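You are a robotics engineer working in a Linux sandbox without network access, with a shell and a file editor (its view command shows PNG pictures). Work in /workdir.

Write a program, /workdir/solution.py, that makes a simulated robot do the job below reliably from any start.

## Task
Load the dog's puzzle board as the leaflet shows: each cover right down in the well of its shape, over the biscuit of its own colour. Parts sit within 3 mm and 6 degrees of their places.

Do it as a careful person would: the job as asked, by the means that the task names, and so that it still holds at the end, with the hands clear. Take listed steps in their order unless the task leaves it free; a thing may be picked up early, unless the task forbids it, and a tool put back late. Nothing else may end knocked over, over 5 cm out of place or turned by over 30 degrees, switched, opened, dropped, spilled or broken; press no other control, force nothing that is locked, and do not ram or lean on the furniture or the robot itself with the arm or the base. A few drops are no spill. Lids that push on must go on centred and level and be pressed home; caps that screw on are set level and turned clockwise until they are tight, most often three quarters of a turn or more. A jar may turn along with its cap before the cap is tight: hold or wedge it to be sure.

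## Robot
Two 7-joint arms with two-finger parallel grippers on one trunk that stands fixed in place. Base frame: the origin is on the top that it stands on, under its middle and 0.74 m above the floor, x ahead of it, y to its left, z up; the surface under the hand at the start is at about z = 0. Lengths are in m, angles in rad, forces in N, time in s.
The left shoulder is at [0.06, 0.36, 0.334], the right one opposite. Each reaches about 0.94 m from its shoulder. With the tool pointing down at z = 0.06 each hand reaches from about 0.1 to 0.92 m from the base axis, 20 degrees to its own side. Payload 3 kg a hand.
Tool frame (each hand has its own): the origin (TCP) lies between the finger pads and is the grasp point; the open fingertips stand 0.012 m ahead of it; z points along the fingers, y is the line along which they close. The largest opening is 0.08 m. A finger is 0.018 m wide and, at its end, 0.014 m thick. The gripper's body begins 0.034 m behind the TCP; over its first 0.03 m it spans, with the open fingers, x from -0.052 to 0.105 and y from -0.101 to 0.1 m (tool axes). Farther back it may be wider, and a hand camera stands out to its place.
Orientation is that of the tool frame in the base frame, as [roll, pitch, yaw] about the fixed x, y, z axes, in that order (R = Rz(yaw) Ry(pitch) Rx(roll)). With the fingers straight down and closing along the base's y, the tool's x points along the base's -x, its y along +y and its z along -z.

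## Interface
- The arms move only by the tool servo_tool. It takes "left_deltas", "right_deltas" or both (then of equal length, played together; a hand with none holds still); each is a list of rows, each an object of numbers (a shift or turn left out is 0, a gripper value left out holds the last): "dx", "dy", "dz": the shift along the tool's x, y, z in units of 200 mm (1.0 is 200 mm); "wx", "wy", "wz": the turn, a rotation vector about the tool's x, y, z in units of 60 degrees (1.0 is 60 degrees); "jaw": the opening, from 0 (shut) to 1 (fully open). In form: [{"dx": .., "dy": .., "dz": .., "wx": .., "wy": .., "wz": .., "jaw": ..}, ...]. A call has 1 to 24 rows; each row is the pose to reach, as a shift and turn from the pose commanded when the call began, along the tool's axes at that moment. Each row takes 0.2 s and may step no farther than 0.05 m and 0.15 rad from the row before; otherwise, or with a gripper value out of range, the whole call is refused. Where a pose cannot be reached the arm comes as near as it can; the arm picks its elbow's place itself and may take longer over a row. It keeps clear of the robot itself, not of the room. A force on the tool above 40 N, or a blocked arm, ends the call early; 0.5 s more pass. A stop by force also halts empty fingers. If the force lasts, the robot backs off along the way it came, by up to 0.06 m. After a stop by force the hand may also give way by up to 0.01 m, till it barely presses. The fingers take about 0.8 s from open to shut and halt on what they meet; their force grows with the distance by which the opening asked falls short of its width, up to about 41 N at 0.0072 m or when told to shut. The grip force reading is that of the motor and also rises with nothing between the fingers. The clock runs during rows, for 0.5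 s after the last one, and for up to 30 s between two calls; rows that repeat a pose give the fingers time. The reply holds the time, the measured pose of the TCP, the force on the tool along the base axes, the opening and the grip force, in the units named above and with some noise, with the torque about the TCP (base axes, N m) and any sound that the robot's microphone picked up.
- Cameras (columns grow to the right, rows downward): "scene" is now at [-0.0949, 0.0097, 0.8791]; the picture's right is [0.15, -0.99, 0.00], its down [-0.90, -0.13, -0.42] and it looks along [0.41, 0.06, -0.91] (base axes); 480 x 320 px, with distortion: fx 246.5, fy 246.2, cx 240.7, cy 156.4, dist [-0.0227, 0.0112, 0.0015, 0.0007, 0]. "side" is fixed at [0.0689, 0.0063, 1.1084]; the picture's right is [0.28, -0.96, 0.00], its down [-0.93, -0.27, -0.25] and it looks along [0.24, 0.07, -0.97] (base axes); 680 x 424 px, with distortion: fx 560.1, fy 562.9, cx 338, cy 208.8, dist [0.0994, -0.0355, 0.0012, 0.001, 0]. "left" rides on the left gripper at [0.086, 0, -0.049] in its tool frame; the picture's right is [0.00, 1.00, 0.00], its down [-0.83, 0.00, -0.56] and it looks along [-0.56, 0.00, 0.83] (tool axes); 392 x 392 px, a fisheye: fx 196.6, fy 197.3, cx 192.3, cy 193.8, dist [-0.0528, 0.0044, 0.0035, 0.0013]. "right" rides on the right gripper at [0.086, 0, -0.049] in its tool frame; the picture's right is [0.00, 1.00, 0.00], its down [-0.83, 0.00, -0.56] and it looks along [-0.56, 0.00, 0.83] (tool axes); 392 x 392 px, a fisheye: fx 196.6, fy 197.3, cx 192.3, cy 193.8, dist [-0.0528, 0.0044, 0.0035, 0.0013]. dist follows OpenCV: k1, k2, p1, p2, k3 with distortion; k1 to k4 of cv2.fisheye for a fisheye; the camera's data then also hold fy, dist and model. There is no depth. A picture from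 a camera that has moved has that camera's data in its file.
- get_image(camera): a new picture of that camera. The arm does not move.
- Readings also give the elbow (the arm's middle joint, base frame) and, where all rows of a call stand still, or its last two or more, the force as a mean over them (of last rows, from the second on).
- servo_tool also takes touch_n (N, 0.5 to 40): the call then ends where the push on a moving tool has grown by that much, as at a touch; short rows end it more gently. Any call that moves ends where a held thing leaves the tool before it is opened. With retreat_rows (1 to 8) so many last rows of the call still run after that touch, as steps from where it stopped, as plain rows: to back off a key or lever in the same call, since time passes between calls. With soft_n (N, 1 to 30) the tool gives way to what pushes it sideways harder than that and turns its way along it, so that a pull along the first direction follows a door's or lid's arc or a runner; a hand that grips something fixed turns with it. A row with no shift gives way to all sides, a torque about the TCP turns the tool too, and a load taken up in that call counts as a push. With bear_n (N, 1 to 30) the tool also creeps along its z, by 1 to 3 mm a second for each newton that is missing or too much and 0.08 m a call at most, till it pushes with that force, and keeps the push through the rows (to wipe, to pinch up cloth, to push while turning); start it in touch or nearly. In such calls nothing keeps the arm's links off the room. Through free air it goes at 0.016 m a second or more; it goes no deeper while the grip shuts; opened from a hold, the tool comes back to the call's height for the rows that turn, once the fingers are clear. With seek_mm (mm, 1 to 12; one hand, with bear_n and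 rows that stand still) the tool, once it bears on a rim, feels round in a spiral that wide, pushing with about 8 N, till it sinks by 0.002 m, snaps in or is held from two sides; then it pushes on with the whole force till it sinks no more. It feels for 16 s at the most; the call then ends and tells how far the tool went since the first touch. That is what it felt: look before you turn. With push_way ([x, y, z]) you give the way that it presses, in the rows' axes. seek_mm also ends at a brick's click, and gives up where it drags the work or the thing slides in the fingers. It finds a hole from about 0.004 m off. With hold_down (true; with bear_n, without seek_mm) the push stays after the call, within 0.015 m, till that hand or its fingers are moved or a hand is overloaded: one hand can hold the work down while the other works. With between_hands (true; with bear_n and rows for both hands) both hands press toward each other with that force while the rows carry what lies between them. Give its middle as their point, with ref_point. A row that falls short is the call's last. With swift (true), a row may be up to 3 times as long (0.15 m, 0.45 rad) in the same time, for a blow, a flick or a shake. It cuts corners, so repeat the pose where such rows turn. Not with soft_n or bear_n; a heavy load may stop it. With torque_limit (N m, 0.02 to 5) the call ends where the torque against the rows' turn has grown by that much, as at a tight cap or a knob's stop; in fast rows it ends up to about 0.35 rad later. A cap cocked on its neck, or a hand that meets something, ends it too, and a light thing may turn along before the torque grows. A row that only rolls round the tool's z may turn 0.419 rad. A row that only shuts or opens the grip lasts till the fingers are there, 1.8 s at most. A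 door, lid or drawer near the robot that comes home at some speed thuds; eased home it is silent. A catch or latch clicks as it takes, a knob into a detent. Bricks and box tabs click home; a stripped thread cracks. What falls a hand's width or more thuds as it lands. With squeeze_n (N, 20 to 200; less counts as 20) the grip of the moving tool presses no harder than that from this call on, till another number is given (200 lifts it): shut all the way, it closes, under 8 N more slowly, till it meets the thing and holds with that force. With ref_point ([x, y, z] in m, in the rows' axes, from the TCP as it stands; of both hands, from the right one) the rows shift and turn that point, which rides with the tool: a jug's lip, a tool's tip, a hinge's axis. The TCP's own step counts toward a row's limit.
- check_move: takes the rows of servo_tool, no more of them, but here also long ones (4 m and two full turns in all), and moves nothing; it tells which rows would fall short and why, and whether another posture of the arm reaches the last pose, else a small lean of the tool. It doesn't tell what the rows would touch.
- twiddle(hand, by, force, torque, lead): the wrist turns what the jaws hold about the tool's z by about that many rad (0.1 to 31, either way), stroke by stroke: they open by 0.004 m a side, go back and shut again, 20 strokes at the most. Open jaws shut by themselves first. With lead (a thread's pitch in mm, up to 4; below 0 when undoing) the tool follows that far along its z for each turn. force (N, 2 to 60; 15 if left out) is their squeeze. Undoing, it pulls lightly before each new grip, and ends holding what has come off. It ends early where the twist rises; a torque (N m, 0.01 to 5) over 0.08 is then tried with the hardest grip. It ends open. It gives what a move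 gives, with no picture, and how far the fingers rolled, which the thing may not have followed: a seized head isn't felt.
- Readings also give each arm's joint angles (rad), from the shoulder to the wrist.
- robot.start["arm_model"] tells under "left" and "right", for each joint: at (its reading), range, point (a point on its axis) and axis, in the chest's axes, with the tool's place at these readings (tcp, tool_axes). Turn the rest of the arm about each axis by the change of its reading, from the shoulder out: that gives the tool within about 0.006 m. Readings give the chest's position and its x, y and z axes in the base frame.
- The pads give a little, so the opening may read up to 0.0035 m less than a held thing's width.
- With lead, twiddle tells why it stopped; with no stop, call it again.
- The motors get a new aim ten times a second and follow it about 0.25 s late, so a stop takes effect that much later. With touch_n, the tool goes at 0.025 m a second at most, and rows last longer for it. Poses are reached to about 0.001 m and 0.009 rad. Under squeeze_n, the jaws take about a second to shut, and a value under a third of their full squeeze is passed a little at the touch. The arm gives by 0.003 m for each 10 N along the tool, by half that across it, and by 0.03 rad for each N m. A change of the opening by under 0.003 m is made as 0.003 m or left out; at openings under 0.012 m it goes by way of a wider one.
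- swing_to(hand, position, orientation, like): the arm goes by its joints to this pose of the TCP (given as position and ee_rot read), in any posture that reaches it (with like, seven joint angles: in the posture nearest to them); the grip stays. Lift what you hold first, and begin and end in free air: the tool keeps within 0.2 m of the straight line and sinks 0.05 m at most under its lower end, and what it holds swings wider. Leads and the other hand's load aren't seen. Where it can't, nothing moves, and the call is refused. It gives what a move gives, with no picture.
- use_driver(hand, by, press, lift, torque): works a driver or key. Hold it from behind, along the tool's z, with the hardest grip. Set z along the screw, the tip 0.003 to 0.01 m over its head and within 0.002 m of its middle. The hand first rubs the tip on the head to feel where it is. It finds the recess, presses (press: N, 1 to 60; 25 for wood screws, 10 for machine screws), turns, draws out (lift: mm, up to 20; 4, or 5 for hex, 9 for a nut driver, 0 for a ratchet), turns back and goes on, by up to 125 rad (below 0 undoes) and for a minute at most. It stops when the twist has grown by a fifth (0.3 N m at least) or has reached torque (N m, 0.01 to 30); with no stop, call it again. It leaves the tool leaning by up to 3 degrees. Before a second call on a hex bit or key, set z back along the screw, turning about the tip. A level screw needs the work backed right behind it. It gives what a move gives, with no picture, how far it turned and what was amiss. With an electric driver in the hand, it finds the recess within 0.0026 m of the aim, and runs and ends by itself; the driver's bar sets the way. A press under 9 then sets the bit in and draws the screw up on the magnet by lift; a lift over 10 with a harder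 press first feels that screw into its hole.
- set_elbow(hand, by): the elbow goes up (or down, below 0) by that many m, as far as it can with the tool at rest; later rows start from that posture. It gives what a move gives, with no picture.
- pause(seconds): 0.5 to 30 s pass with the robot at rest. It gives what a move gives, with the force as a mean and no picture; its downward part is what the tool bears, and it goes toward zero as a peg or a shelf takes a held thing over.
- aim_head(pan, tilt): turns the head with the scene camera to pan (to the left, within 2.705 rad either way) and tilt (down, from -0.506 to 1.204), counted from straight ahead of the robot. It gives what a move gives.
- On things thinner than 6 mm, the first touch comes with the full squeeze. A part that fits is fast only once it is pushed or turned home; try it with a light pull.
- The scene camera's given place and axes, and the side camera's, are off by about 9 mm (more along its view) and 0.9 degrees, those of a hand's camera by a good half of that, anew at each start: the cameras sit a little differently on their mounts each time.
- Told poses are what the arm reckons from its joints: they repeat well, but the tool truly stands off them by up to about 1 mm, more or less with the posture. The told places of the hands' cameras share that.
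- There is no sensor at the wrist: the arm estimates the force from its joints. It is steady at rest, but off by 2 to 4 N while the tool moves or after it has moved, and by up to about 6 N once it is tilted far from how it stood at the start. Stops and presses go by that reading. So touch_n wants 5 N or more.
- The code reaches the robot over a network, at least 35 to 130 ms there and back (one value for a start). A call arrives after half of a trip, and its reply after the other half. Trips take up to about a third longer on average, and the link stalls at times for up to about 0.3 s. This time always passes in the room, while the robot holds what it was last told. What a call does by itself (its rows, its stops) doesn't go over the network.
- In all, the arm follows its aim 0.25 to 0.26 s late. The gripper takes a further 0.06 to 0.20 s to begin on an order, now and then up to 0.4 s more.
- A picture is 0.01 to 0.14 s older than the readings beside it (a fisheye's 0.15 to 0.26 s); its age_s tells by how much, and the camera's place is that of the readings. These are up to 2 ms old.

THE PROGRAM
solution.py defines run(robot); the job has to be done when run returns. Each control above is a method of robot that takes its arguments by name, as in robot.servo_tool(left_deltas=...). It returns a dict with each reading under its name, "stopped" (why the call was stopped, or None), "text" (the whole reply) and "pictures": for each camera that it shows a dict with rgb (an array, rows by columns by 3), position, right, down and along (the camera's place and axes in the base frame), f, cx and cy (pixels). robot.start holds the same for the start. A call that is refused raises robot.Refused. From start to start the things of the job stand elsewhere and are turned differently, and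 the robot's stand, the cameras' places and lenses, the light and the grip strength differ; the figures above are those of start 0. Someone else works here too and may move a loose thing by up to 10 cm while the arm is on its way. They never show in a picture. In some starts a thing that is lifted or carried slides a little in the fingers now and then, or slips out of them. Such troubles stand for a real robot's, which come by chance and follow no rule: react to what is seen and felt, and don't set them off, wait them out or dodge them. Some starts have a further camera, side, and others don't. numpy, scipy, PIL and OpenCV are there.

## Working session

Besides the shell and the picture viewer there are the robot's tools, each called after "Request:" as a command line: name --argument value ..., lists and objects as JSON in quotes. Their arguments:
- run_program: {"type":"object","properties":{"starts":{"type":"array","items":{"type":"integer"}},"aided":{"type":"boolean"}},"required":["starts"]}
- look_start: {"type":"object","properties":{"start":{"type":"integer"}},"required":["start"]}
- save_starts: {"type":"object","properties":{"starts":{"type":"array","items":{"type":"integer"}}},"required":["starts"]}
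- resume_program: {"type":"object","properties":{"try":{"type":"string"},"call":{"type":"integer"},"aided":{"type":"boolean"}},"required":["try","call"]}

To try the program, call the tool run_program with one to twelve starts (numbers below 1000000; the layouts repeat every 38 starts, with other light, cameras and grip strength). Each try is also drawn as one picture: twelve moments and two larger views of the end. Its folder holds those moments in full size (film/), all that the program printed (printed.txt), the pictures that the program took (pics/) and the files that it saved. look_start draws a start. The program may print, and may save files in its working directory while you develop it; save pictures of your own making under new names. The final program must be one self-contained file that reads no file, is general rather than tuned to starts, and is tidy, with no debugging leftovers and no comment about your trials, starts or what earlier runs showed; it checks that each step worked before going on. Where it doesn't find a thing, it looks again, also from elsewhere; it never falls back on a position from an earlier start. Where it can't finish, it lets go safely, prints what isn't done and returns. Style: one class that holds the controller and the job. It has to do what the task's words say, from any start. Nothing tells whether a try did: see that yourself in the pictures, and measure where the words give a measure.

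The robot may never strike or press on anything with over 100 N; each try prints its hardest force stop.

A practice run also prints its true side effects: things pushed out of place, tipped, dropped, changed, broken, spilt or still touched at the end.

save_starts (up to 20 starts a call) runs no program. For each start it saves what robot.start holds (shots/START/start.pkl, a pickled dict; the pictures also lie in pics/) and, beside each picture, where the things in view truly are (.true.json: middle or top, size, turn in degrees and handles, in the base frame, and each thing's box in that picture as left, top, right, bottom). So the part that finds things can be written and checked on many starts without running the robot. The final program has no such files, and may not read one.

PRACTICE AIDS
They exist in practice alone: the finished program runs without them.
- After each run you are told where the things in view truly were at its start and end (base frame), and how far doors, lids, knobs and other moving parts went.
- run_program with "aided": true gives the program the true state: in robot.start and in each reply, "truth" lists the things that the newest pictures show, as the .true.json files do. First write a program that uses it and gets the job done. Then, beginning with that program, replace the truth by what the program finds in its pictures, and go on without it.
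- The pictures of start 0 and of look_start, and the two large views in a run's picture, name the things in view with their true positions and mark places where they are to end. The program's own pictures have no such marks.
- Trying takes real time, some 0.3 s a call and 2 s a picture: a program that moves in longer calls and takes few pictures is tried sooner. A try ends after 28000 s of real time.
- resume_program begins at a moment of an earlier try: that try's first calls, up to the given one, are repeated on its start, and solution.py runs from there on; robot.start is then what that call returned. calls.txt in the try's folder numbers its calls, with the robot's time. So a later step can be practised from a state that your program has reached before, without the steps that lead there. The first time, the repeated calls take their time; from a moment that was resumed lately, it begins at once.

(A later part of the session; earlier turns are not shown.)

```bash
cd /workdir; ls; ls src dev; wc -l src/*.py; cat src/a_geom.py src/c_things.py
```

```text
dev
pics
runs
shots
solution.py
src
start0
v
dev:
base.py
cam.py
col.py
cv.py
data.py
fix21.pkl
fixL0.npy
g.py
labels.pkl
ld.py
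mast.py
ov.py
r1.py
r2.py
r3.py
room.py
t1.py
t2.py
t3.py
t4.py
t5.py
t6.py
t7.py
t8.py
top.py
truth.py
v1.py
v2.py
v3.py
v3b.py
v4.py
v5.py
v6.py
v7.py
wrap.py
wrap_run.py
wrap_truth.py

src:
a_geom.py
b_arm.py
c_things.py
d1_camera.py
d2_parts.py
e_job.py
f_look.py
g_steps.py
   72 src/a_geom.py
  119 src/b_arm.py
  142 src/c_things.py
  212 src/d1_camera.py
   98 src/d2_parts.py
  282 src/e_job.py
   19 src/f_look.py
  138 src/g_steps.py
 1082 total
"""Load the dog's puzzle board: five biscuits into their pockets, then five covers over them."""
from functools import cache, partial
from itertools import product
from types import SimpleNamespace

import cv2
import numpy as np
from scipy.ndimage import gaussian_filter, map_coordinates
from scipy.spatial import ConvexHull
from scipy.spatial.transform import Rotation

HANDS = ("left", "right")
UP = np.array([0.0, 0.0, 1.0])
DOWN = np.diag([-1.0, 1.0, -1.0])


# ---------------------------------------------------------------- geometry

def turn(axis, angle):
    """Rotation matrices about axis 0, 1 or 2, one for each angle."""
    angle = np.asarray(angle, float)
    a, b = (axis + 1) % 3, (axis + 2) % 3
    out = np.zeros(angle.shape + (3, 3))
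    out[..., axis, axis] = 1
    out[..., a, a] = out[..., b, b] = np.cos(angle)
    out[..., b, a] = np.sin(angle)
    out[..., a, b] = -out[..., b, a]
    return out


def frame(position=(0, 0, 0), rotation=np.eye(3)):
    """Homogeneous transforms from positions and rotation matrices."""
    position = np.asarray(position, float)
    out = np.zeros(np.broadcast_shapes(position.shape[:-1], rotation.shape[:-2]) + (4, 4))
    out[..., :3, :3], out[..., :3, 3], out[..., 3, 3] = rotation, position, 1
    return out


def flat(x, y, yaw, z=0.0):
    """The frame of something that stands level."""
    return frame((x, y, z), turn(2, yaw))


def nudge(step):
    """The transform of a small shift and rotation vector."""
    return frame(step[:3], cv2.Rodrigues(np.array(step[3:6], float))[0])


def raised(pose, by):
    return frame(UP * by) @ pose


def apply(pose, points):
    return points @ np.swapaxes(pose[..., :3, :3], -1, -2) + pose[..., None, :3, 3]


def heading(pose):
    return np.arctan2(pose[1, 0], pose[0, 0])


def tilt(pose):
    return np.arccos(np.clip(pose[2, 2], -1, 1))


def wrap(angle, period=2 * np.pi):
    return (angle + period / 2) % period - period / 2


def unit(vectors):
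    return vectors / (np.linalg.norm(vectors, axis=-1, keepdims=True) + 1e-12)


# ---------------------------------------------------------------- the things

BOARD_HALF, BOARD_TOP = (0.16, 0.11), 0.026
WELL_FLOOR, POCKET_FLOOR, POCKET_RADIUS = 0.016, 0.008, 0.0212
COVER_TOP, KNOB_TOP, KNOB_RADIUS = 0.0334, 0.055, 0.011
# A cover from the foot up: the body's inset at each height, then the radii of the neck and the knob.
COVER_BODY = (0.0011, 0), (0, 0.003), (0, 0.028), (0.004, COVER_TOP)
COVER_NECK = (0.0075, COVER_TOP), (0.0075, 0.0422)
COVER_KNOB = (0.0108, 0.0422), (0.0108, 0.054), (0.0098, KNOB_TOP)
BISCUIT_HALF, BISCUIT_TOP = (0.018, 0.009), 0.015
# A biscuit as it looks, with its edges rounded off: a quarter of its outline, and the heights of its faces.
BISCUIT_END = (0.0071, 0.0054), (0.0101, 0.0087), (0.016, 0.0087), (0.0174, 0.0073)
BISCUIT_FACES = 0.0014, 0.0149
ROUND = 36
# In the leaflet's order: the well's place on the board, its sides, its inner radius and its cover's.
WELLS = {"black": (0.102, 0.05, 6, 0.0277, 0.02685), "red": (0.0, 0.05, 4, 0.0269, 0.026),
         "green": (-0.102, 0.05, ROUND, 0.0288, 0.0282), "white": (0.06, -0.052, 5, 0.0279, 0.0267),
         "yellow": (-0.06, -0.062, 3, 0.0259, 0.025)}
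CARTON_HALF, CARTON_TOP = (0.165, 0.1), 0.09
LEAFLET_HALF, LEAFLET_TOP, LEAFLET_LEAN = 0.21, 0.265, 0.53


def polygon(sides, inner, z=0.0, x=0.0, y=0.0):
    """The corners of a regular polygon with one side facing -y, counter-clockwise."""
    angles = (np.arange(sides) + 0.5) * 2 * np.pi / sides - np.pi / 2
    outer = inner / np.cos(np.pi / sides)
    return np.c_[x + outer * np.cos(angles), y + outer * np.sin(angles), np.full(sides, z)]


def rectangle(half_x, half_y, z=0.0):
    return np.array([(half_x, -half_y, z), (half_x, half_y, z), (-half_x, half_y, z), (-half_x, -half_y, z)])


def along_edges(corners, spacing, inset=0.0):
    """Evenly spaced points on a closed line, and its direction at each."""
    ways = np.roll(corners, -1, 0) - corners
    lengths = np.linalg.norm(ways, axis=1)
    ends = np.cumsum(lengths)
    count = max(4, int(ends[-1] / spacing))
    places = (np.arange(count) + 0.5) * ends[-1] / count
    edge = np.searchsorted(ends, places)
    left = ends[edge] - places
    points = corners[edge] + ways[edge] * (1 - left / lengths[edge])[:, None]
    keep = (np.minimum(left, lengths[edge] - left) >= inset) | (lengths[edge] < 4 * inset)
    return points[keep], unit(ways[edge])[keep]


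def edge_points(corners):
    """The planes of a convex solid, and rows of: a point on an edge, its direction, the two faces' normals."""
    hull, rows = ConvexHull(corners), []
    normals = hull.equations[:, :3]
    for face, k in np.ndindex(hull.neighbors.shape):
        other = hull.neighbors[face, k]
        if other > face and normals[face] @ normals[other] < 0.9999:
            start, end = corners[np.delete(hull.simplices[face], k)]
            count = max(1, int(np.linalg.norm(end - start) / 0.0012))
            rows += [(start + (end - start) * (step + 0.5) / count, unit(end - start), normals[face], normals[other])
                     for step in range(count)]
    return np.unique(hull.equations.round(6), axis=0), np.array(rows)


def new_thing(name, colour, solids, **more):
    """Something to be found by its colour and shape; the shape is given as convex solids."""
    return SimpleNamespace(name=name, colour=colour, solids=solids, shape=[edge_points(solid) for solid in solids],
                           middle=np.vstack(solids).mean(0), pose=None, **more)


def new_part(colour, kind):
    """A biscuit or cover, with its seat on the board and the height above which its true colour shows."""
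    x, y, sides, _, inner = WELLS[colour]
    if kind == "cover":
        foot, floor, plain = polygon(sides, inner), WELL_FLOOR, COVER_BODY[2][1]
        solids = [np.vstack([polygon(sides, inner - inset, z) for inset, z in COVER_BODY])]
        solids += [np.vstack([polygon(20, radius, z) for radius, z in rings]) for rings in (COVER_NECK, COVER_KNOB)]
    else:
        foot, floor, plain, sides = rectangle(*BISCUIT_HALF), POCKET_FLOOR, BISCUIT_TOP, 2
        end = np.array([(along, side * across, 0) for along, across in BISCUIT_END for side in (1, -1)])
        solids = [np.vstack([plan + UP * z for z in BISCUIT_FACES]) for plan in (rectangle(*BISCUIT_END[0]), end, -end)]
    return new_thing(f"{colour} {kind}", colour, solids, cover=kind == "cover", sides=sides, foot=foot, plain=plain,
                     seat=flat(x, y, 0, floor), seen_from=np.inf, bad_grips=set())


def new_room():
    """The leaflet that leans behind the board, and the cartons to its left and right."""
    sheet = np.array([(x, LEAFLET_LEAN * z + y, z) for x, y, z in
                      product((-LEAFLET_HALF, LEAFLET_HALF), (0, 0.003), (0, LEAFLET_TOP))])
    carton = np.vstack([rectangle(*CARTON_HALF, z) for z in (0, CARTON_TOP)])
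    return [new_thing("leaflet", "white", [sheet], plain=0), new_thing("toys", "green", [carton], plain=0),
            new_thing("leads", "white", [carton], plain=0)]


def nearest_turn(part, pose, like):
    """Of the poses in which the part looks the same, the one that is turned most like another."""
    off = heading(np.linalg.inv(pose) @ like)
    return pose @ flat(0, 0, off if part.sides == ROUND else off - wrap(off, 2 * np.pi / part.sides))


def part_blocks(part):
    corners = apply(part.pose, np.vstack(part.solids))
    top = corners[:, 2].max()
    if tilt(part.pose) > 0.3:
        middle = corners.mean(0)
        return [block(frame(middle), 0, 0, np.linalg.norm((corners - middle)[:, :2], axis=1).max(), top)]
    if not part.cover:
        return [block(part.pose, *BISCUIT_HALF, 0, top)]
    outer = np.linalg.norm(part.foot[0])
    return [block(part.pose, 0, 0, outer, top - KNOB_TOP + COVER_TOP), block(part.pose, 0, 0, KNOB_RADIUS, top)]


def room_blocks(leaflet, toys, leads):
    """The leaning leaflet, both cartons, and the walls that stand behind and beside the cartons."""
    return [block(leaflet, LEAFLET_HALF, 0.2, 0, LEAFLET_TOP, y=0.2, slope=LEAFLET_LEAN),
            block(toys, *CARTON_HALF, 0, CARTON_TOP), block(leads, *CARTON_HALF, 0, CARTON_TOP),
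            block(frame(), 0.5, 2, 0, 2, x=toys[0, 3] + 0.64), block(frame(), 2, 0.5, 0, 2, y=toys[1, 3] + 0.735)]


@cache
def grips(cover):
    """Ways to hold a part, the plainest first: the tool's pose in the part's frame and the width held."""
    found = []

    def add(cost, yaw, lean, shift, z, width, fits):
        pose = flat(0, 0, np.radians(yaw)) @ frame((shift, 0, z), turn(1, lean) @ DOWN)
        found.append(SimpleNamespace(cost=cost, pose=pose, width=width, fits=fits, number=len(found)))

    if cover:
        for yaw, lean in product(range(0, 360, 20), np.radians([0, 15, -15, 30, -30, 42])):
            add(3 * abs(lean), yaw, lean, 0.002 * np.sin(lean), 0.05, 2 * KNOB_RADIUS, True)
    else:
        for yaw in (0, 180):
            add(0, yaw, 0, 0, 0.021, 2 * BISCUIT_HALF[1], True)
        slants = list(product((0, 15, -15, 30, -34, 40, 50), (0, 0.005, -0.005, 0.01, -0.01)))
        slants += [(lean, np.sign(lean) * shift) for lean in (-34, 50) for shift in (0.013, 0.0155, 0.02)]
        for yaw, skew, (lean, shift) in product(range(0, 360, 90), (0, 12, -12, 24, -24), slants):
            by_ends, lean = yaw % 180 > 0, np.radians(lean)
            z = 0.003 + 0.012 * np.cos(lean) + 0.009 * abs(np.sin(lean))
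            cost = 1 + 0.3 * by_ends + abs(skew) / 25 + 1.5 * abs(lean) + (220 if by_ends else 100) * abs(shift)
            if not by_ends or abs(shift) < 0.016:
                add(cost, yaw + skew, lean, shift, z, 2 * BISCUIT_HALF[not by_ends], False)
    return sorted(found, key=lambda grip: grip.cost)
```

```bash
cd /workdir; cat src/b_arm.py
```

```text
# ---------------------------------------------------------------- the arms

# The right arm is described; the left one is its mirror image.
MIRROR = {"left": np.diag([1.0, -1.0, 1.0, 1.0]), "right": np.eye(4)}
SHOULDER = np.array([0.06, -0.36, 0.334])
UPPER_ARM, FOREARM = np.array([0.0825, 0, 0.316]), np.array([-0.0825, 0, 0.384])
WRIST, TOOL = np.array([-0.088, 0, 0]), np.array([0, 0, 0.207])
# Each joint: the axis it turns about, and the way from it to the next joint.
JOINTS = ((2, 0 * UP), (1, 0 * UP), (2, UPPER_ARM), (1, FOREARM), (2, 0 * UP), (1, WRIST), (2, TOOL))
PARKED = np.array([0, -0.35, 0, 1.75, 0, np.pi - 1.4, 0])

# Balls that enclose the links: link, middle (from the link's far end) and radius, in mm.
LINK_BALLS = np.array([
    (0, 0, 0, -170, 62), (0, 0, -10, -110, 64), (0, 0, -40, -50, 64), (0, 0, -70, 0, 62),
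    (1, 0, 70, 0, 62), (1, 0, 40, 50, 64), (1, 0, 10, 110, 64), (1, 0, 0, 165, 62),
    (2, -82, 0, -100, 62), (2, -45, 30, -50, 60), (2, 0, 55, 0, 58),
    (3, 82, -55, -384, 58), (3, 45, -30, -334, 60), (3, 0, 0, -284, 62),
    (4, 0, 0, -225, 60), (4, 0, 40, -175, 52), (4, 0, 75, -120, 42), (4, 0, 85, -65, 42), (4, 0, 75, 0, 56),
    (5, 88, 0, 0, 56), (5, 44, 0, 0, 54), (5, 0, 0, -38, 50), (5, 0, 0, 15, 50),
    (6, 0, 0, -140, 48), (6, -42, 42, -128, 32)])
LINK_RADII = LINK_BALLS[:, 4] / 1000
UPPER, LOWER = slice(0, 8), slice(17, None)
GRIPPER_BALLS = np.array(
    [(0, y, -50, 19) for y in range(-87, 88, 29)] + [(0, y, -82, 32) for y in range(-75, 76, 30)]
    + [(-42, y, z, 16) for y in (-9, 9) for z in (-55, -76)] + [(94, 0, -66, 19), (65, 0, -82, 20), (40, 0, -95, 20)])
FINGER_BALLS = np.array([(x, y, z, r) for x in (-3, 3) for y, z, r in
                         ((7, 5, 7.5), (8, -4, 8.5), (11, -15, 11), (13, -27, 14))])


def arm_shape(hand, angles):
    """The tool's pose and the middles of the link balls at these joint angles."""
    rotation, position, balls = np.eye(3), SHOULDER, []
    for index, (axis, way) in enumerate(JOINTS):
        rotation = rotation @ turn(axis, angles[..., index])
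        position = position + rotation @ way
        balls.append(apply(frame(position, rotation), LINK_BALLS[LINK_BALLS[:, 0] == index, 1:4] / 1000))
    mirror = MIRROR[hand]
    return mirror @ frame(position, rotation) @ mirror, np.concatenate(balls, -2) @ mirror[:3, :3]


def hand_balls(opening):
    """Middles and radii of the balls round the gripper and its fingers, in the tool frame."""
    finger = FINGER_BALLS + (0, 500 * opening, 0, 0)
    return np.vstack([GRIPPER_BALLS, finger, finger * (1, -1, 1, 1)]) / 1000


def postures(hand, pose, limits):
    """All joint angles that put the tool at this pose, over a fine sweep of the last joint."""
    pose = MIRROR[hand] @ pose @ MIRROR[hand]
    q7 = np.arange(*limits[6], 0.02)
    wrist = pose[:3, :3] @ turn(2, -q7)
    back = (SHOULDER - pose[:3, 3]) @ wrist + TOOL + WRIST
    upper, fore = np.linalg.norm(UPPER_ARM), np.linalg.norm(FOREARM)
    found = []
    with np.errstate(invalid="ignore"):
        bend = np.arccos(((back ** 2).sum(1) - upper ** 2 - fore ** 2) / (2 * upper * fore))
        q4 = bend + np.arccos(UPPER_ARM @ FOREARM / (upper * fore))
        seen = -FOREARM - turn(1, -q4) @ UPPER_ARM
        spread = np.arccos(seen[:, 2] / np.hypot(back[:, 0], back[:, 2]))
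        for flip, over in product((1, -1), repeat=2):
            q6 = np.arctan2(-back[:, 0], back[:, 2]) + flip * spread
            way = np.einsum("nij,nj->ni", turn(1, q6), back)
            q5 = np.arctan2(seen[:, 1], seen[:, 0]) - np.arctan2(way[:, 1], way[:, 0])
            rest = wrist @ turn(1, -q6) @ turn(2, -q5) @ turn(1, -q4)
            q1 = np.arctan2(over * rest[:, 1, 2], over * rest[:, 0, 2])
            q3 = np.arctan2(over * rest[:, 2, 1], -over * rest[:, 2, 0])
            found.append(np.c_[q1, over * np.arccos(rest[:, 2, 2]), q3, q4, wrap(q5), wrap(q6), q7])
        found = np.vstack(found)
        return found[((found > limits[:, 0]) & (found < limits[:, 1])).all(1)]


def strain(angles, limits):
    """How awkward postures are: twisted, or near the ends of the joints."""
    room = np.minimum(angles - limits[:, 0], limits[:, 1] - angles)
    return angles ** 2 @ (0.1, 0.05, 0.5, 0, 0.5, 0, 0.03) + 6 * (np.maximum(0.3 - room, 0) ** 2).sum(-1)


def block(pose, half_x, half_y, rounding, top, x=0.0, y=0.0, slope=0.0):
    """An obstacle: a prism on a rounded rectangle, set at x, y in the frame of pose; its y faces may slope in."""
    return (*(pose @ (x, y, 0, 1))[:2], heading(pose), half_x, half_y, rounding, top, slope)


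def gap(middles, radii, blocks):
    """The least distance between balls and blocks."""
    x, y, yaw, half_x, half_y, rounding, top, slope = np.array(blocks).T
    dx, dy, z = middles[..., 0, None] - x, middles[..., 1, None] - y, middles[..., 2, None]
    along = abs(dx * np.cos(yaw) + dy * np.sin(yaw)) - half_x
    across = (abs(dy * np.cos(yaw) - dx * np.sin(yaw)) - half_y + slope * np.minimum(z, top)) / np.hypot(1, slope)
    beside = np.sqrt(np.maximum(along, 0) ** 2 + np.maximum(across, 0) ** 2) - rounding
    return (np.sqrt((np.maximum(beside, 0) ** 2 + np.maximum(z - top, 0) ** 2).min(-1)) - radii).min(-1)


def ball_gap(middles, radii, others, other_radii):
    """The least distance between two sets of balls."""
    apart = np.linalg.norm(middles[..., :, None, :] - others[..., None, :, :], axis=-1)
    return (apart - radii[:, None] - other_radii).min((-1, -2))


def winding_route(start, goal, aims, reach):
    """Grow a tree of clear swings from either end, toward the aims, until the two meet; None if they don't."""
    trees = [[start]], [[goal]]

    def grow(tree, aim):
        branch = min(tree, key=lambda way: np.linalg.norm(way[-1] - aim))
        tree.append(branch + [reach(branch[-1], aim)])
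        return tree[-1][-1]

    for count, aim in enumerate(aims):
        tip = grow(trees[count % 2], aim)
        if np.array_equal(grow(trees[1 - count % 2], tip), tip):
            left, stops = trees[0][-1] + trees[1][-1][-2::-1], [start]
            while len(left) > 1:
                ahead = [index for index in range(2, len(left)) if np.array_equal(reach(left[0], left[index]), left[index])]
                left = left[max(ahead, default=1):]
                stops.append(left[0])
            return stops[1:]
    return None
```

```bash
cd /workdir; cat src/d1_camera.py src/d2_parts.py
```

```text
# ---------------------------------------------------------------- cameras

# How far each camera is likely to sit off its told pose: shift and turn.
MOUNT_SPREAD = {"scene": (0.007, 0.011), "left": (0.004, 0.006), "right": (0.004, 0.006)}


def distort(lens, points):
    """Pixels of points that are given in the camera's frame."""
    fisheye, fx, fy, cx, cy, *k = lens
    x, y, z = np.moveaxis(points, -1, 0)
    if fisheye:
        radius = np.hypot(x, y) + 1e-12
        angle = np.arctan2(radius, z)
        scale = angle * np.polyval(k[::-1] + [1], angle ** 2) / radius
        u, v = x * scale, y * scale
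    else:
        x, y = np.clip([x, y] / np.maximum(z, 1e-6), -3, 3)
        square = x * x + y * y
        scale = np.polyval([k[4], k[1], k[0], 1], square) + 2 * k[2] * y + 2 * k[3] * x
        u, v = x * scale + k[3] * square, y * scale + k[2] * square
    return np.stack([fx * u + cx, fy * v + cy], -1)


@cache
def pixel_rays(lens, height, width):
    """The direction in which each pixel looks, in the camera's frame."""
    fisheye, fx, fy, cx, cy, *k = lens
    pixels = np.dstack(np.meshgrid(np.arange(width), np.arange(height))).astype(float)
    plain = (pixels - (cx, cy)) / (fx, fy)
    for _ in range(10):
        radius = np.linalg.norm(plain, axis=-1, keepdims=True)
        rays = np.dstack([plain * np.sinc(radius / np.pi), np.cos(radius)] if fisheye else [plain, np.ones_like(radius)])
        plain = plain + (pixels - distort(lens, rays)) / (fx, fy)
    return unit(rays).astype(np.float32)


def new_view(camera, picture):
    """A picture with its lens and the told pose of its camera."""
    axes = Rotation.from_matrix(np.array([picture["right"], picture["down"], picture["along"]]).T).as_matrix()
    lens = (picture.get("model") == "fisheye", picture["f"], picture.get("fy", picture["f"]), picture["cx"],
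            picture["cy"], *picture.get("dist", np.zeros(5)))
    rgb = np.asarray(picture["rgb"], np.float32)
    return SimpleNamespace(camera=camera, lens=lens, told=frame(picture["position"], axes), rgb=rgb,
                           rays=pixel_rays(lens, *rgb.shape[:2]), smooth=gaussian_filter(rgb, (0.6, 0.6, 0)))


def project(view, points, eye=None):
    eye = view.pose if eye is None else eye
    return distort(view.lens, (points - eye[:3, 3]) @ eye[:3, :3])


def sample(image, pixels, outside=0.0):
    """The values of an image between its pixels."""
    if image.ndim == 3:
        return np.stack([sample(layer, pixels, outside) for layer in np.moveaxis(image, -1, 0)], -1)
    return map_coordinates(image, [pixels[..., 1], pixels[..., 0]], order=1, cval=outside)


def on_level(origin, ways, height):
    """Where rays from a point meet a level plane; far away for those that don't."""
    with np.errstate(divide="ignore"):
        length = (height - origin[..., 2]) / ways[..., 2]
    return origin + ways * np.where(length > 0, np.minimum(length, 9), 9)[..., None]


def box(pose, low, high):
    """A solid that hides what lies behind it: its pose and its two corners."""
    return pose, np.array(low, np.float32), np.array(high, np.float32)


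def depth_of(view, boxes, balls):
    """How far each pixel sees before it meets one of these solids."""
    depth = np.where(view.rays[..., 2] > (0.46 if view.lens[0] else 0), np.float32(9), 0)
    for pose, low, high in boxes:
        eye = (np.linalg.inv(pose) @ view.pose).astype(np.float32)
        ways = np.tensordot(eye[:3, :3], view.rays, (1, 2)) + 1e-9
        one, other = ((corner - eye[:3, 3])[:, None, None] / ways for corner in (low, high))
        near, far = np.minimum(one, other).max(0), np.maximum(one, other).min(0)
        depth = np.where((near < far) & (near > 0), np.minimum(depth, near), depth)
    for middle, radius in zip(apply(np.linalg.inv(view.pose), balls[:, :3]).astype(np.float32), balls[:, 3]):
        distance = np.linalg.norm(middle)
        if distance > radius + 0.005 and middle[2] > -radius:
            covered = view.rays @ middle > np.sqrt(distance ** 2 - radius ** 2)
            depth[covered] = np.minimum(depth[covered], distance - radius / 2)
    return depth


# ---------------------------------------------------------------- fitting edges

def profiles(view, points, ways, reach):
    """Lines of pixels across the edges that run through these points; they run out to the right of each edge."""
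    pixels = project(view, points)
    along = unit(project(view, points + 1e-4 * ways) - pixels)
    across = along[:, ::-1] * (-1, 1)
    steps = np.arange(-reach - 2, reach + 2.01, 0.5)
    lines = pixels[:, None] + steps[:, None] * across[:, None]
    colours = sum(sample(view.smooth, lines + side * along[:, None]) for side in (-0.8, 0, 0.8)) / 3
    return SimpleNamespace(pixels=pixels, across=across, steps=steps, lines=lines, colours=colours)


def strongest(cut, rise, favour, least):
    """On each line the pixel where the rise peaks, counted by favour, and whether it is strong enough."""
    peaks = np.zeros(rise.shape, bool)
    peaks[:, 4:-4] = (rise[:, 4:-4] >= rise[:, 3:-5]) & (rise[:, 4:-4] > rise[:, 5:-3])
    merit = peaks * favour * (1 - 0.5 * (cut.steps / cut.steps[-1]) ** 2)
    best, line = np.maximum(merit.argmax(1), 1), np.arange(len(rise))
    before, top, after = (rise[line, best + side] for side in (-1, 0, 1))
    offset = cut.steps[best] + 0.25 * np.clip((before - after) / (before - 2 * top + after - 1e-9), -1, 1)
    return cut.pixels + offset[:, None] * cut.across, merit[line, best] > least


def misses(view, marks, pose, eye=None):
    """By how many pixels the marked points of a thing at this pose miss the edges found for them."""
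    return ((project(view, apply(pose, marks.points), eye) - marks.found) * marks.across).sum(1)


def solve(errors, spread, changes, width, rounds):
    """The changes, within their likely spread, that make most errors small; errors beyond width count little."""
    for _ in range(rounds):
        now = errors(changes)
        slopes = np.array([errors(changes + 0.01 * step) - now for step in np.diag(spread)]) / 0.01
        weighted = slopes * 0.3 / (width ** 2 + now ** 2)
        normal = weighted @ slopes.T + np.eye(len(spread))
        changes = changes - spread * np.linalg.solve(normal, weighted @ now + changes / spread)
    return changes


def align(view, mark, place, spread, reaches):
    """Lay a thing's edges on those of a picture. place gives its pose from small changes; mark finds the edges."""
    changes = np.zeros(len(spread))
    for reach in reaches:
        marks = mark(place(changes), reach)
        changes = solve(lambda tried: misses(view, marks, place(tried)), np.array(spread), changes, max(0.35, reach / 4), 3)
    hits = np.count_nonzero(abs(misses(view, marks, place(changes))) < 1)
    return SimpleNamespace(view=view, pose=place(changes), marks=marks, hits=hits, share=hits / max(marks.sought, 1))


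# ---------------------------------------------------------------- seeing the board

RIMS = [polygon(sides, inner, BOARD_TOP, x, y) for x, y, sides, inner, _ in WELLS.values()]


def on_board_top(points):
    """Which points, in the board's frame, are over its top face and not over a well."""
    solid = (abs(points[..., :2]) < BOARD_HALF).all(-1)
    for x, y, sides, inner, _ in WELLS.values():
        facing = turn(2, np.arange(sides) * 2 * np.pi / sides)[:, :2, 1]
        solid &= ((x, y) - points[..., :2]).dot(facing.T).max(-1) > inner
    return solid


def find_board(view):
    """Where the board's outline and wells best match the picture as it would look from straight above."""
    pitch, half = 0.003, 68
    grid = np.stack(np.meshgrid(np.arange(-0.1, 0.9, pitch), np.arange(-0.6, 0.6, pitch), BOARD_TOP), -1)[:, :, 0]
    pixels = project(view, grid)
    light = gaussian_filter(np.log(sample(view.smooth.mean(-1), pixels) + 8), 0.7)
    slope = np.dstack(np.gradient(light))
    slope *= ((sample(view.depth, pixels) > 8) / (np.linalg.norm(slope, axis=-1) + 0.04))[..., None]
    patch = np.stack(np.meshgrid(*[np.arange(-half, half + 1) * pitch] * 2, 0), -1)[:, :, 0]
    weight = np.where((abs(patch[..., :2]) < np.subtract(BOARD_HALF, 0.012)).all(-1), 1, 0.4)
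    model = np.dstack([gaussian_filter(on_board_top(patch) * 1.0, 0.8), weight])
    found = []
    for yaw in np.radians(np.arange(0, 360, 3)):
        turned = sample(model, (patch @ turn(2, yaw))[..., :2] / pitch + half)
        template = turned[..., 1:] * np.dstack(np.gradient(turned[..., 0]))
        scores = cv2.matchTemplate(slope.astype(np.float32), template.astype(np.float32), cv2.TM_CCORR)
        _, score, _, (column, row) = cv2.minMaxLoc(scores / np.linalg.norm(template, axis=-1).sum())
        found.append((score, *grid[row + half, column + half, :2], yaw))
    score, *place = max(found)
    return flat(*place) if score > 0.2 else None


def board_marks(view, depth, board, reach):
    """Points on the edges of the board's top face, where the picture has them, and the way across each edge."""
    spacing = max(0.003, 2.5 * np.linalg.norm(view.pose[:3, 3] - board[:3, 3]) / view.lens[1])
    edges = [along_edges(rim[::-1], spacing, 0.003) for rim in RIMS]
    edges.append(along_edges(rectangle(*BOARD_HALF, BOARD_TOP), 2.5 * spacing, 0.008))
    points, ways = (np.vstack(pieces) for pieces in zip(*edges))
    cut = profiles(view, apply(board, points), ways @ board[:3, :3].T, reach)
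    distance = np.linalg.norm(apply(board, points) - view.pose[:3, 3], axis=1)
    open_to_view = sample(depth, cut.lines).min(1) > distance
    light = cut.colours.mean(-1)
    fall = -np.gradient(light, axis=1)
    found, strong = strongest(cut, fall, fall / (light.mean(1, keepdims=True) + 8), 0.015)
    keep = strong & open_to_view
    return SimpleNamespace(points=points[keep], found=found[keep], across=cut.across[keep], sought=open_to_view.sum())


def fit_board(view, depth, guess, reach, floating=False):
    """Fit the board's edges from a guess; floating, it may also rise and tilt, to make up for the camera's errors."""
    spread = (0.01, 0.01, 0.008, 0.015, 0.015, 0.04) if floating else (0.01, 0.01, 1e-5, 1e-5, 1e-5, 0.04)
    reaches = [one for one in (12, 8, 5, 3, 2, 2) if one <= reach]
    return align(view, partial(board_marks, view, depth), lambda changes: guess @ nudge(changes), spread, reaches)


def fit_mounts(fits, board):
    """The board's pose, and how each camera sits off its told pose, from fits of the board in several views."""
    def unpack(changes):
        return board @ flat(*changes[:3]), dict(zip(MOUNT_SPREAD, map(nudge, changes[3:].reshape(-1, 6))))

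    def errors(changes):
        pose, mounts = unpack(changes)
        return np.concatenate([misses(fit.view, fit.marks, pose, fit.view.told @ mounts[fit.view.camera]) for fit in fits])

    spread = np.r_[0.03, 0.03, 0.05, np.repeat(list(MOUNT_SPREAD.values()), 3)]
    changes = np.zeros(len(spread))
    for width in (5, 1.5, 0.4):
        changes = solve(errors, spread, changes, width, 4)
    return unpack(changes)


# ---------------------------------------------------------------- seeing the parts

# For each colour, how it is told from wood: weights of red over green, green over blue, brightness and 1.
COLOUR_WEIGHTS = {"black": (-26.5, -20.2, -8.8, -11.0), "red": (21.8, -17.6, 1.0, -7.3), "green": (-43.3, 9.1, -7.2, -9.0),
                  "white": (-18.4, -22.1, -4.9, -7.0), "yellow": (-15.8, 30.0, 3.3, -7.1)}


def colour_maps(view, wood):
    """How likely each pixel is of each colour, judged against the wood in the same picture."""
    red, green, blue = np.moveaxis(np.log(gaussian_filter(view.rgb, (0.8, 0.8, 0)) + 6), -1, 0)
    traits = np.dstack([red - green, green - blue, green])
    traits -= np.median(traits[wood] if wood.sum() > 500 else traits[view.depth > 8], 0)
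    weights = np.array(list(COLOUR_WEIGHTS.values()), np.float32)
    odds = np.exp(np.minimum(traits @ weights[:, :3].T + weights[:, 3], 60))
    return dict(zip(COLOUR_WEIGHTS, np.moveaxis(odds / (1 + odds.sum(-1, keepdims=True)), -1, 0)))


def outlines(view, thing, pose, floor=0.0):
    """The pixels round each solid of a thing, with all that lies under the floor raised to it."""
    return [project(view, np.maximum(apply(pose, solid), (-9, -9, floor))) for solid in thing.solids]


def paint(image, polygons, value):
    for pixels in polygons:
        cv2.fillConvexPoly(image, cv2.convexHull(np.round(pixels * 16).astype(np.int32)), value, shift=4)
    return image


def match(view, thing, pose, yaws, evidence, floor=0.0):
    """Shift and turn a thing on its level until its outline best covers the evidence (1 for, -1 against, 0 hidden)."""
    half, wide = 36, 72
    for turns in (yaws, (0, -0.08, 0.08), (0,)):
        middle = apply(pose, thing.middle[None])
        centre = project(view, middle)[0]
        scale = 26 / np.linalg.norm(np.vstack(outlines(view, thing, pose)) - centre, axis=1).max()
        patch = cv2.warpAffine(evidence, np.c_[np.eye(2) * scale, wide - scale * centre], (2 * wide + 1,) * 2)
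        found = []
        for yaw in turns:
            turned = flat(*middle[0, :2], yaw) @ flat(*-middle[0, :2], 0) @ pose
            template = np.zeros((2 * half + 1,) * 2, np.float32)
            for level, weight in ((floor, 0.35), (pose[2, 3] + thing.plain * (tilt(pose) < 0.1), 1)):
                paint(template, [(pixels - centre) * scale + half for pixels in outlines(view, thing, turned, max(level, floor))], weight)
            _, score, _, corner = cv2.minMaxLoc(cv2.matchTemplate(patch, template, cv2.TM_CCORR))
            found.append((score, corner, turned, template))
        _, (column, row), pose, template = max(found, key=lambda one: one[0])
        slope = (project(view, middle + 0.001 * np.eye(3)[:2]) - centre).T / 0.001
        shift = np.linalg.lstsq(slope, np.array([column + half - wide, row + half - wide]) / scale, rcond=None)[0]
        pose = flat(*shift, 0) @ pose
    window = patch[row:row + 2 * half + 1, column:column + 2 * half + 1]
    shown, coloured = abs(window), np.maximum(window, 0)
    ring = cv2.dilate(template, np.ones((15, 15))) * (template == 0) > 0
    return SimpleNamespace(pose=pose, shown=(template * shown).sum() / template.sum(),
                           overlap=(template * coloured).sum() / ((template * shown).sum() + coloured[ring].sum() + 1))


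def seen_edges(thing, eye):
    """The points on a thing's outline and creases that show from a place in its frame, and their directions."""
    found = []
    for index, (_, rows) in enumerate(thing.shape):
        points, _, one, other = np.moveaxis(rows, 1, 0)
        facing = [((eye - points) * normals).sum(1) > 0 for normals in (one, other)]
        rows = rows[(facing[0] != facing[1]) | (facing[0] & ((one * other).sum(1) < 0.85))]
        for planes, _ in thing.shape[:index] + thing.shape[index + 1:]:
            rate = (eye - rows[:, 0]) @ planes[:, :3].T + 1e-12
            crossing = (0.0003 - rows[:, 0] @ planes[:, :3].T - planes[:, 3]) / rate
            rows = rows[np.where(rate < 0, crossing, 0).max(1).clip(0) > np.where(rate > 0, crossing, 1).min(1)]
        found.append(rows)
    return np.moveaxis(np.vstack(found), 1, 0)[:2]


def behind_board(view, board, points):
    """Which points the board hides."""
    eye, points = (np.linalg.inv(board) @ view.pose)[:3, 3], apply(np.linalg.inv(board), points)
    return (points[:, 2] < BOARD_TOP) & on_board_top(on_level(points, eye - points, BOARD_TOP))


def thing_marks(view, thing, board, depth, pose, reach):
    """Points on a thing's edges, where the picture has them, and the way across each edge."""
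    points, ways = seen_edges(thing, (np.linalg.inv(pose) @ view.pose)[:3, 3])
    world = apply(pose, points)
    cut = profiles(view, world, ways @ pose[:3, :3].T, reach)
    near = cut.lines[:, abs(cut.steps) < 2]
    open_to_view = sample(depth, near).min(1) > np.linalg.norm(world - view.pose[:3, 3], axis=1)
    open_to_view &= ~behind_board(view, board, world - UP * 0.0005)
    change = np.linalg.norm(np.gradient(cut.colours, axis=1), axis=-1)
    found, strong = strongest(cut, change, np.sqrt(change / (cut.colours.mean((1, 2))[:, None] + 15)), 0.15)
    keep = strong & open_to_view
    return SimpleNamespace(points=points[keep], found=found[keep], across=cut.across[keep], sought=open_to_view.sum())


def fit_thing(view, thing, board, depth, pose, spread, reaches, about=None):
    """Fit a thing's edges from a guess; it may shift and turn by this spread, about its middle or in another frame."""
    about = frame(apply(pose, thing.middle[None])[0]) if about is None else about
    inside = np.linalg.inv(about) @ pose
    return align(view, partial(thing_marks, view, thing, board, depth), lambda changes: about @ nudge(changes) @ inside,
                 np.maximum(spread, 1e-5), reaches)
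```

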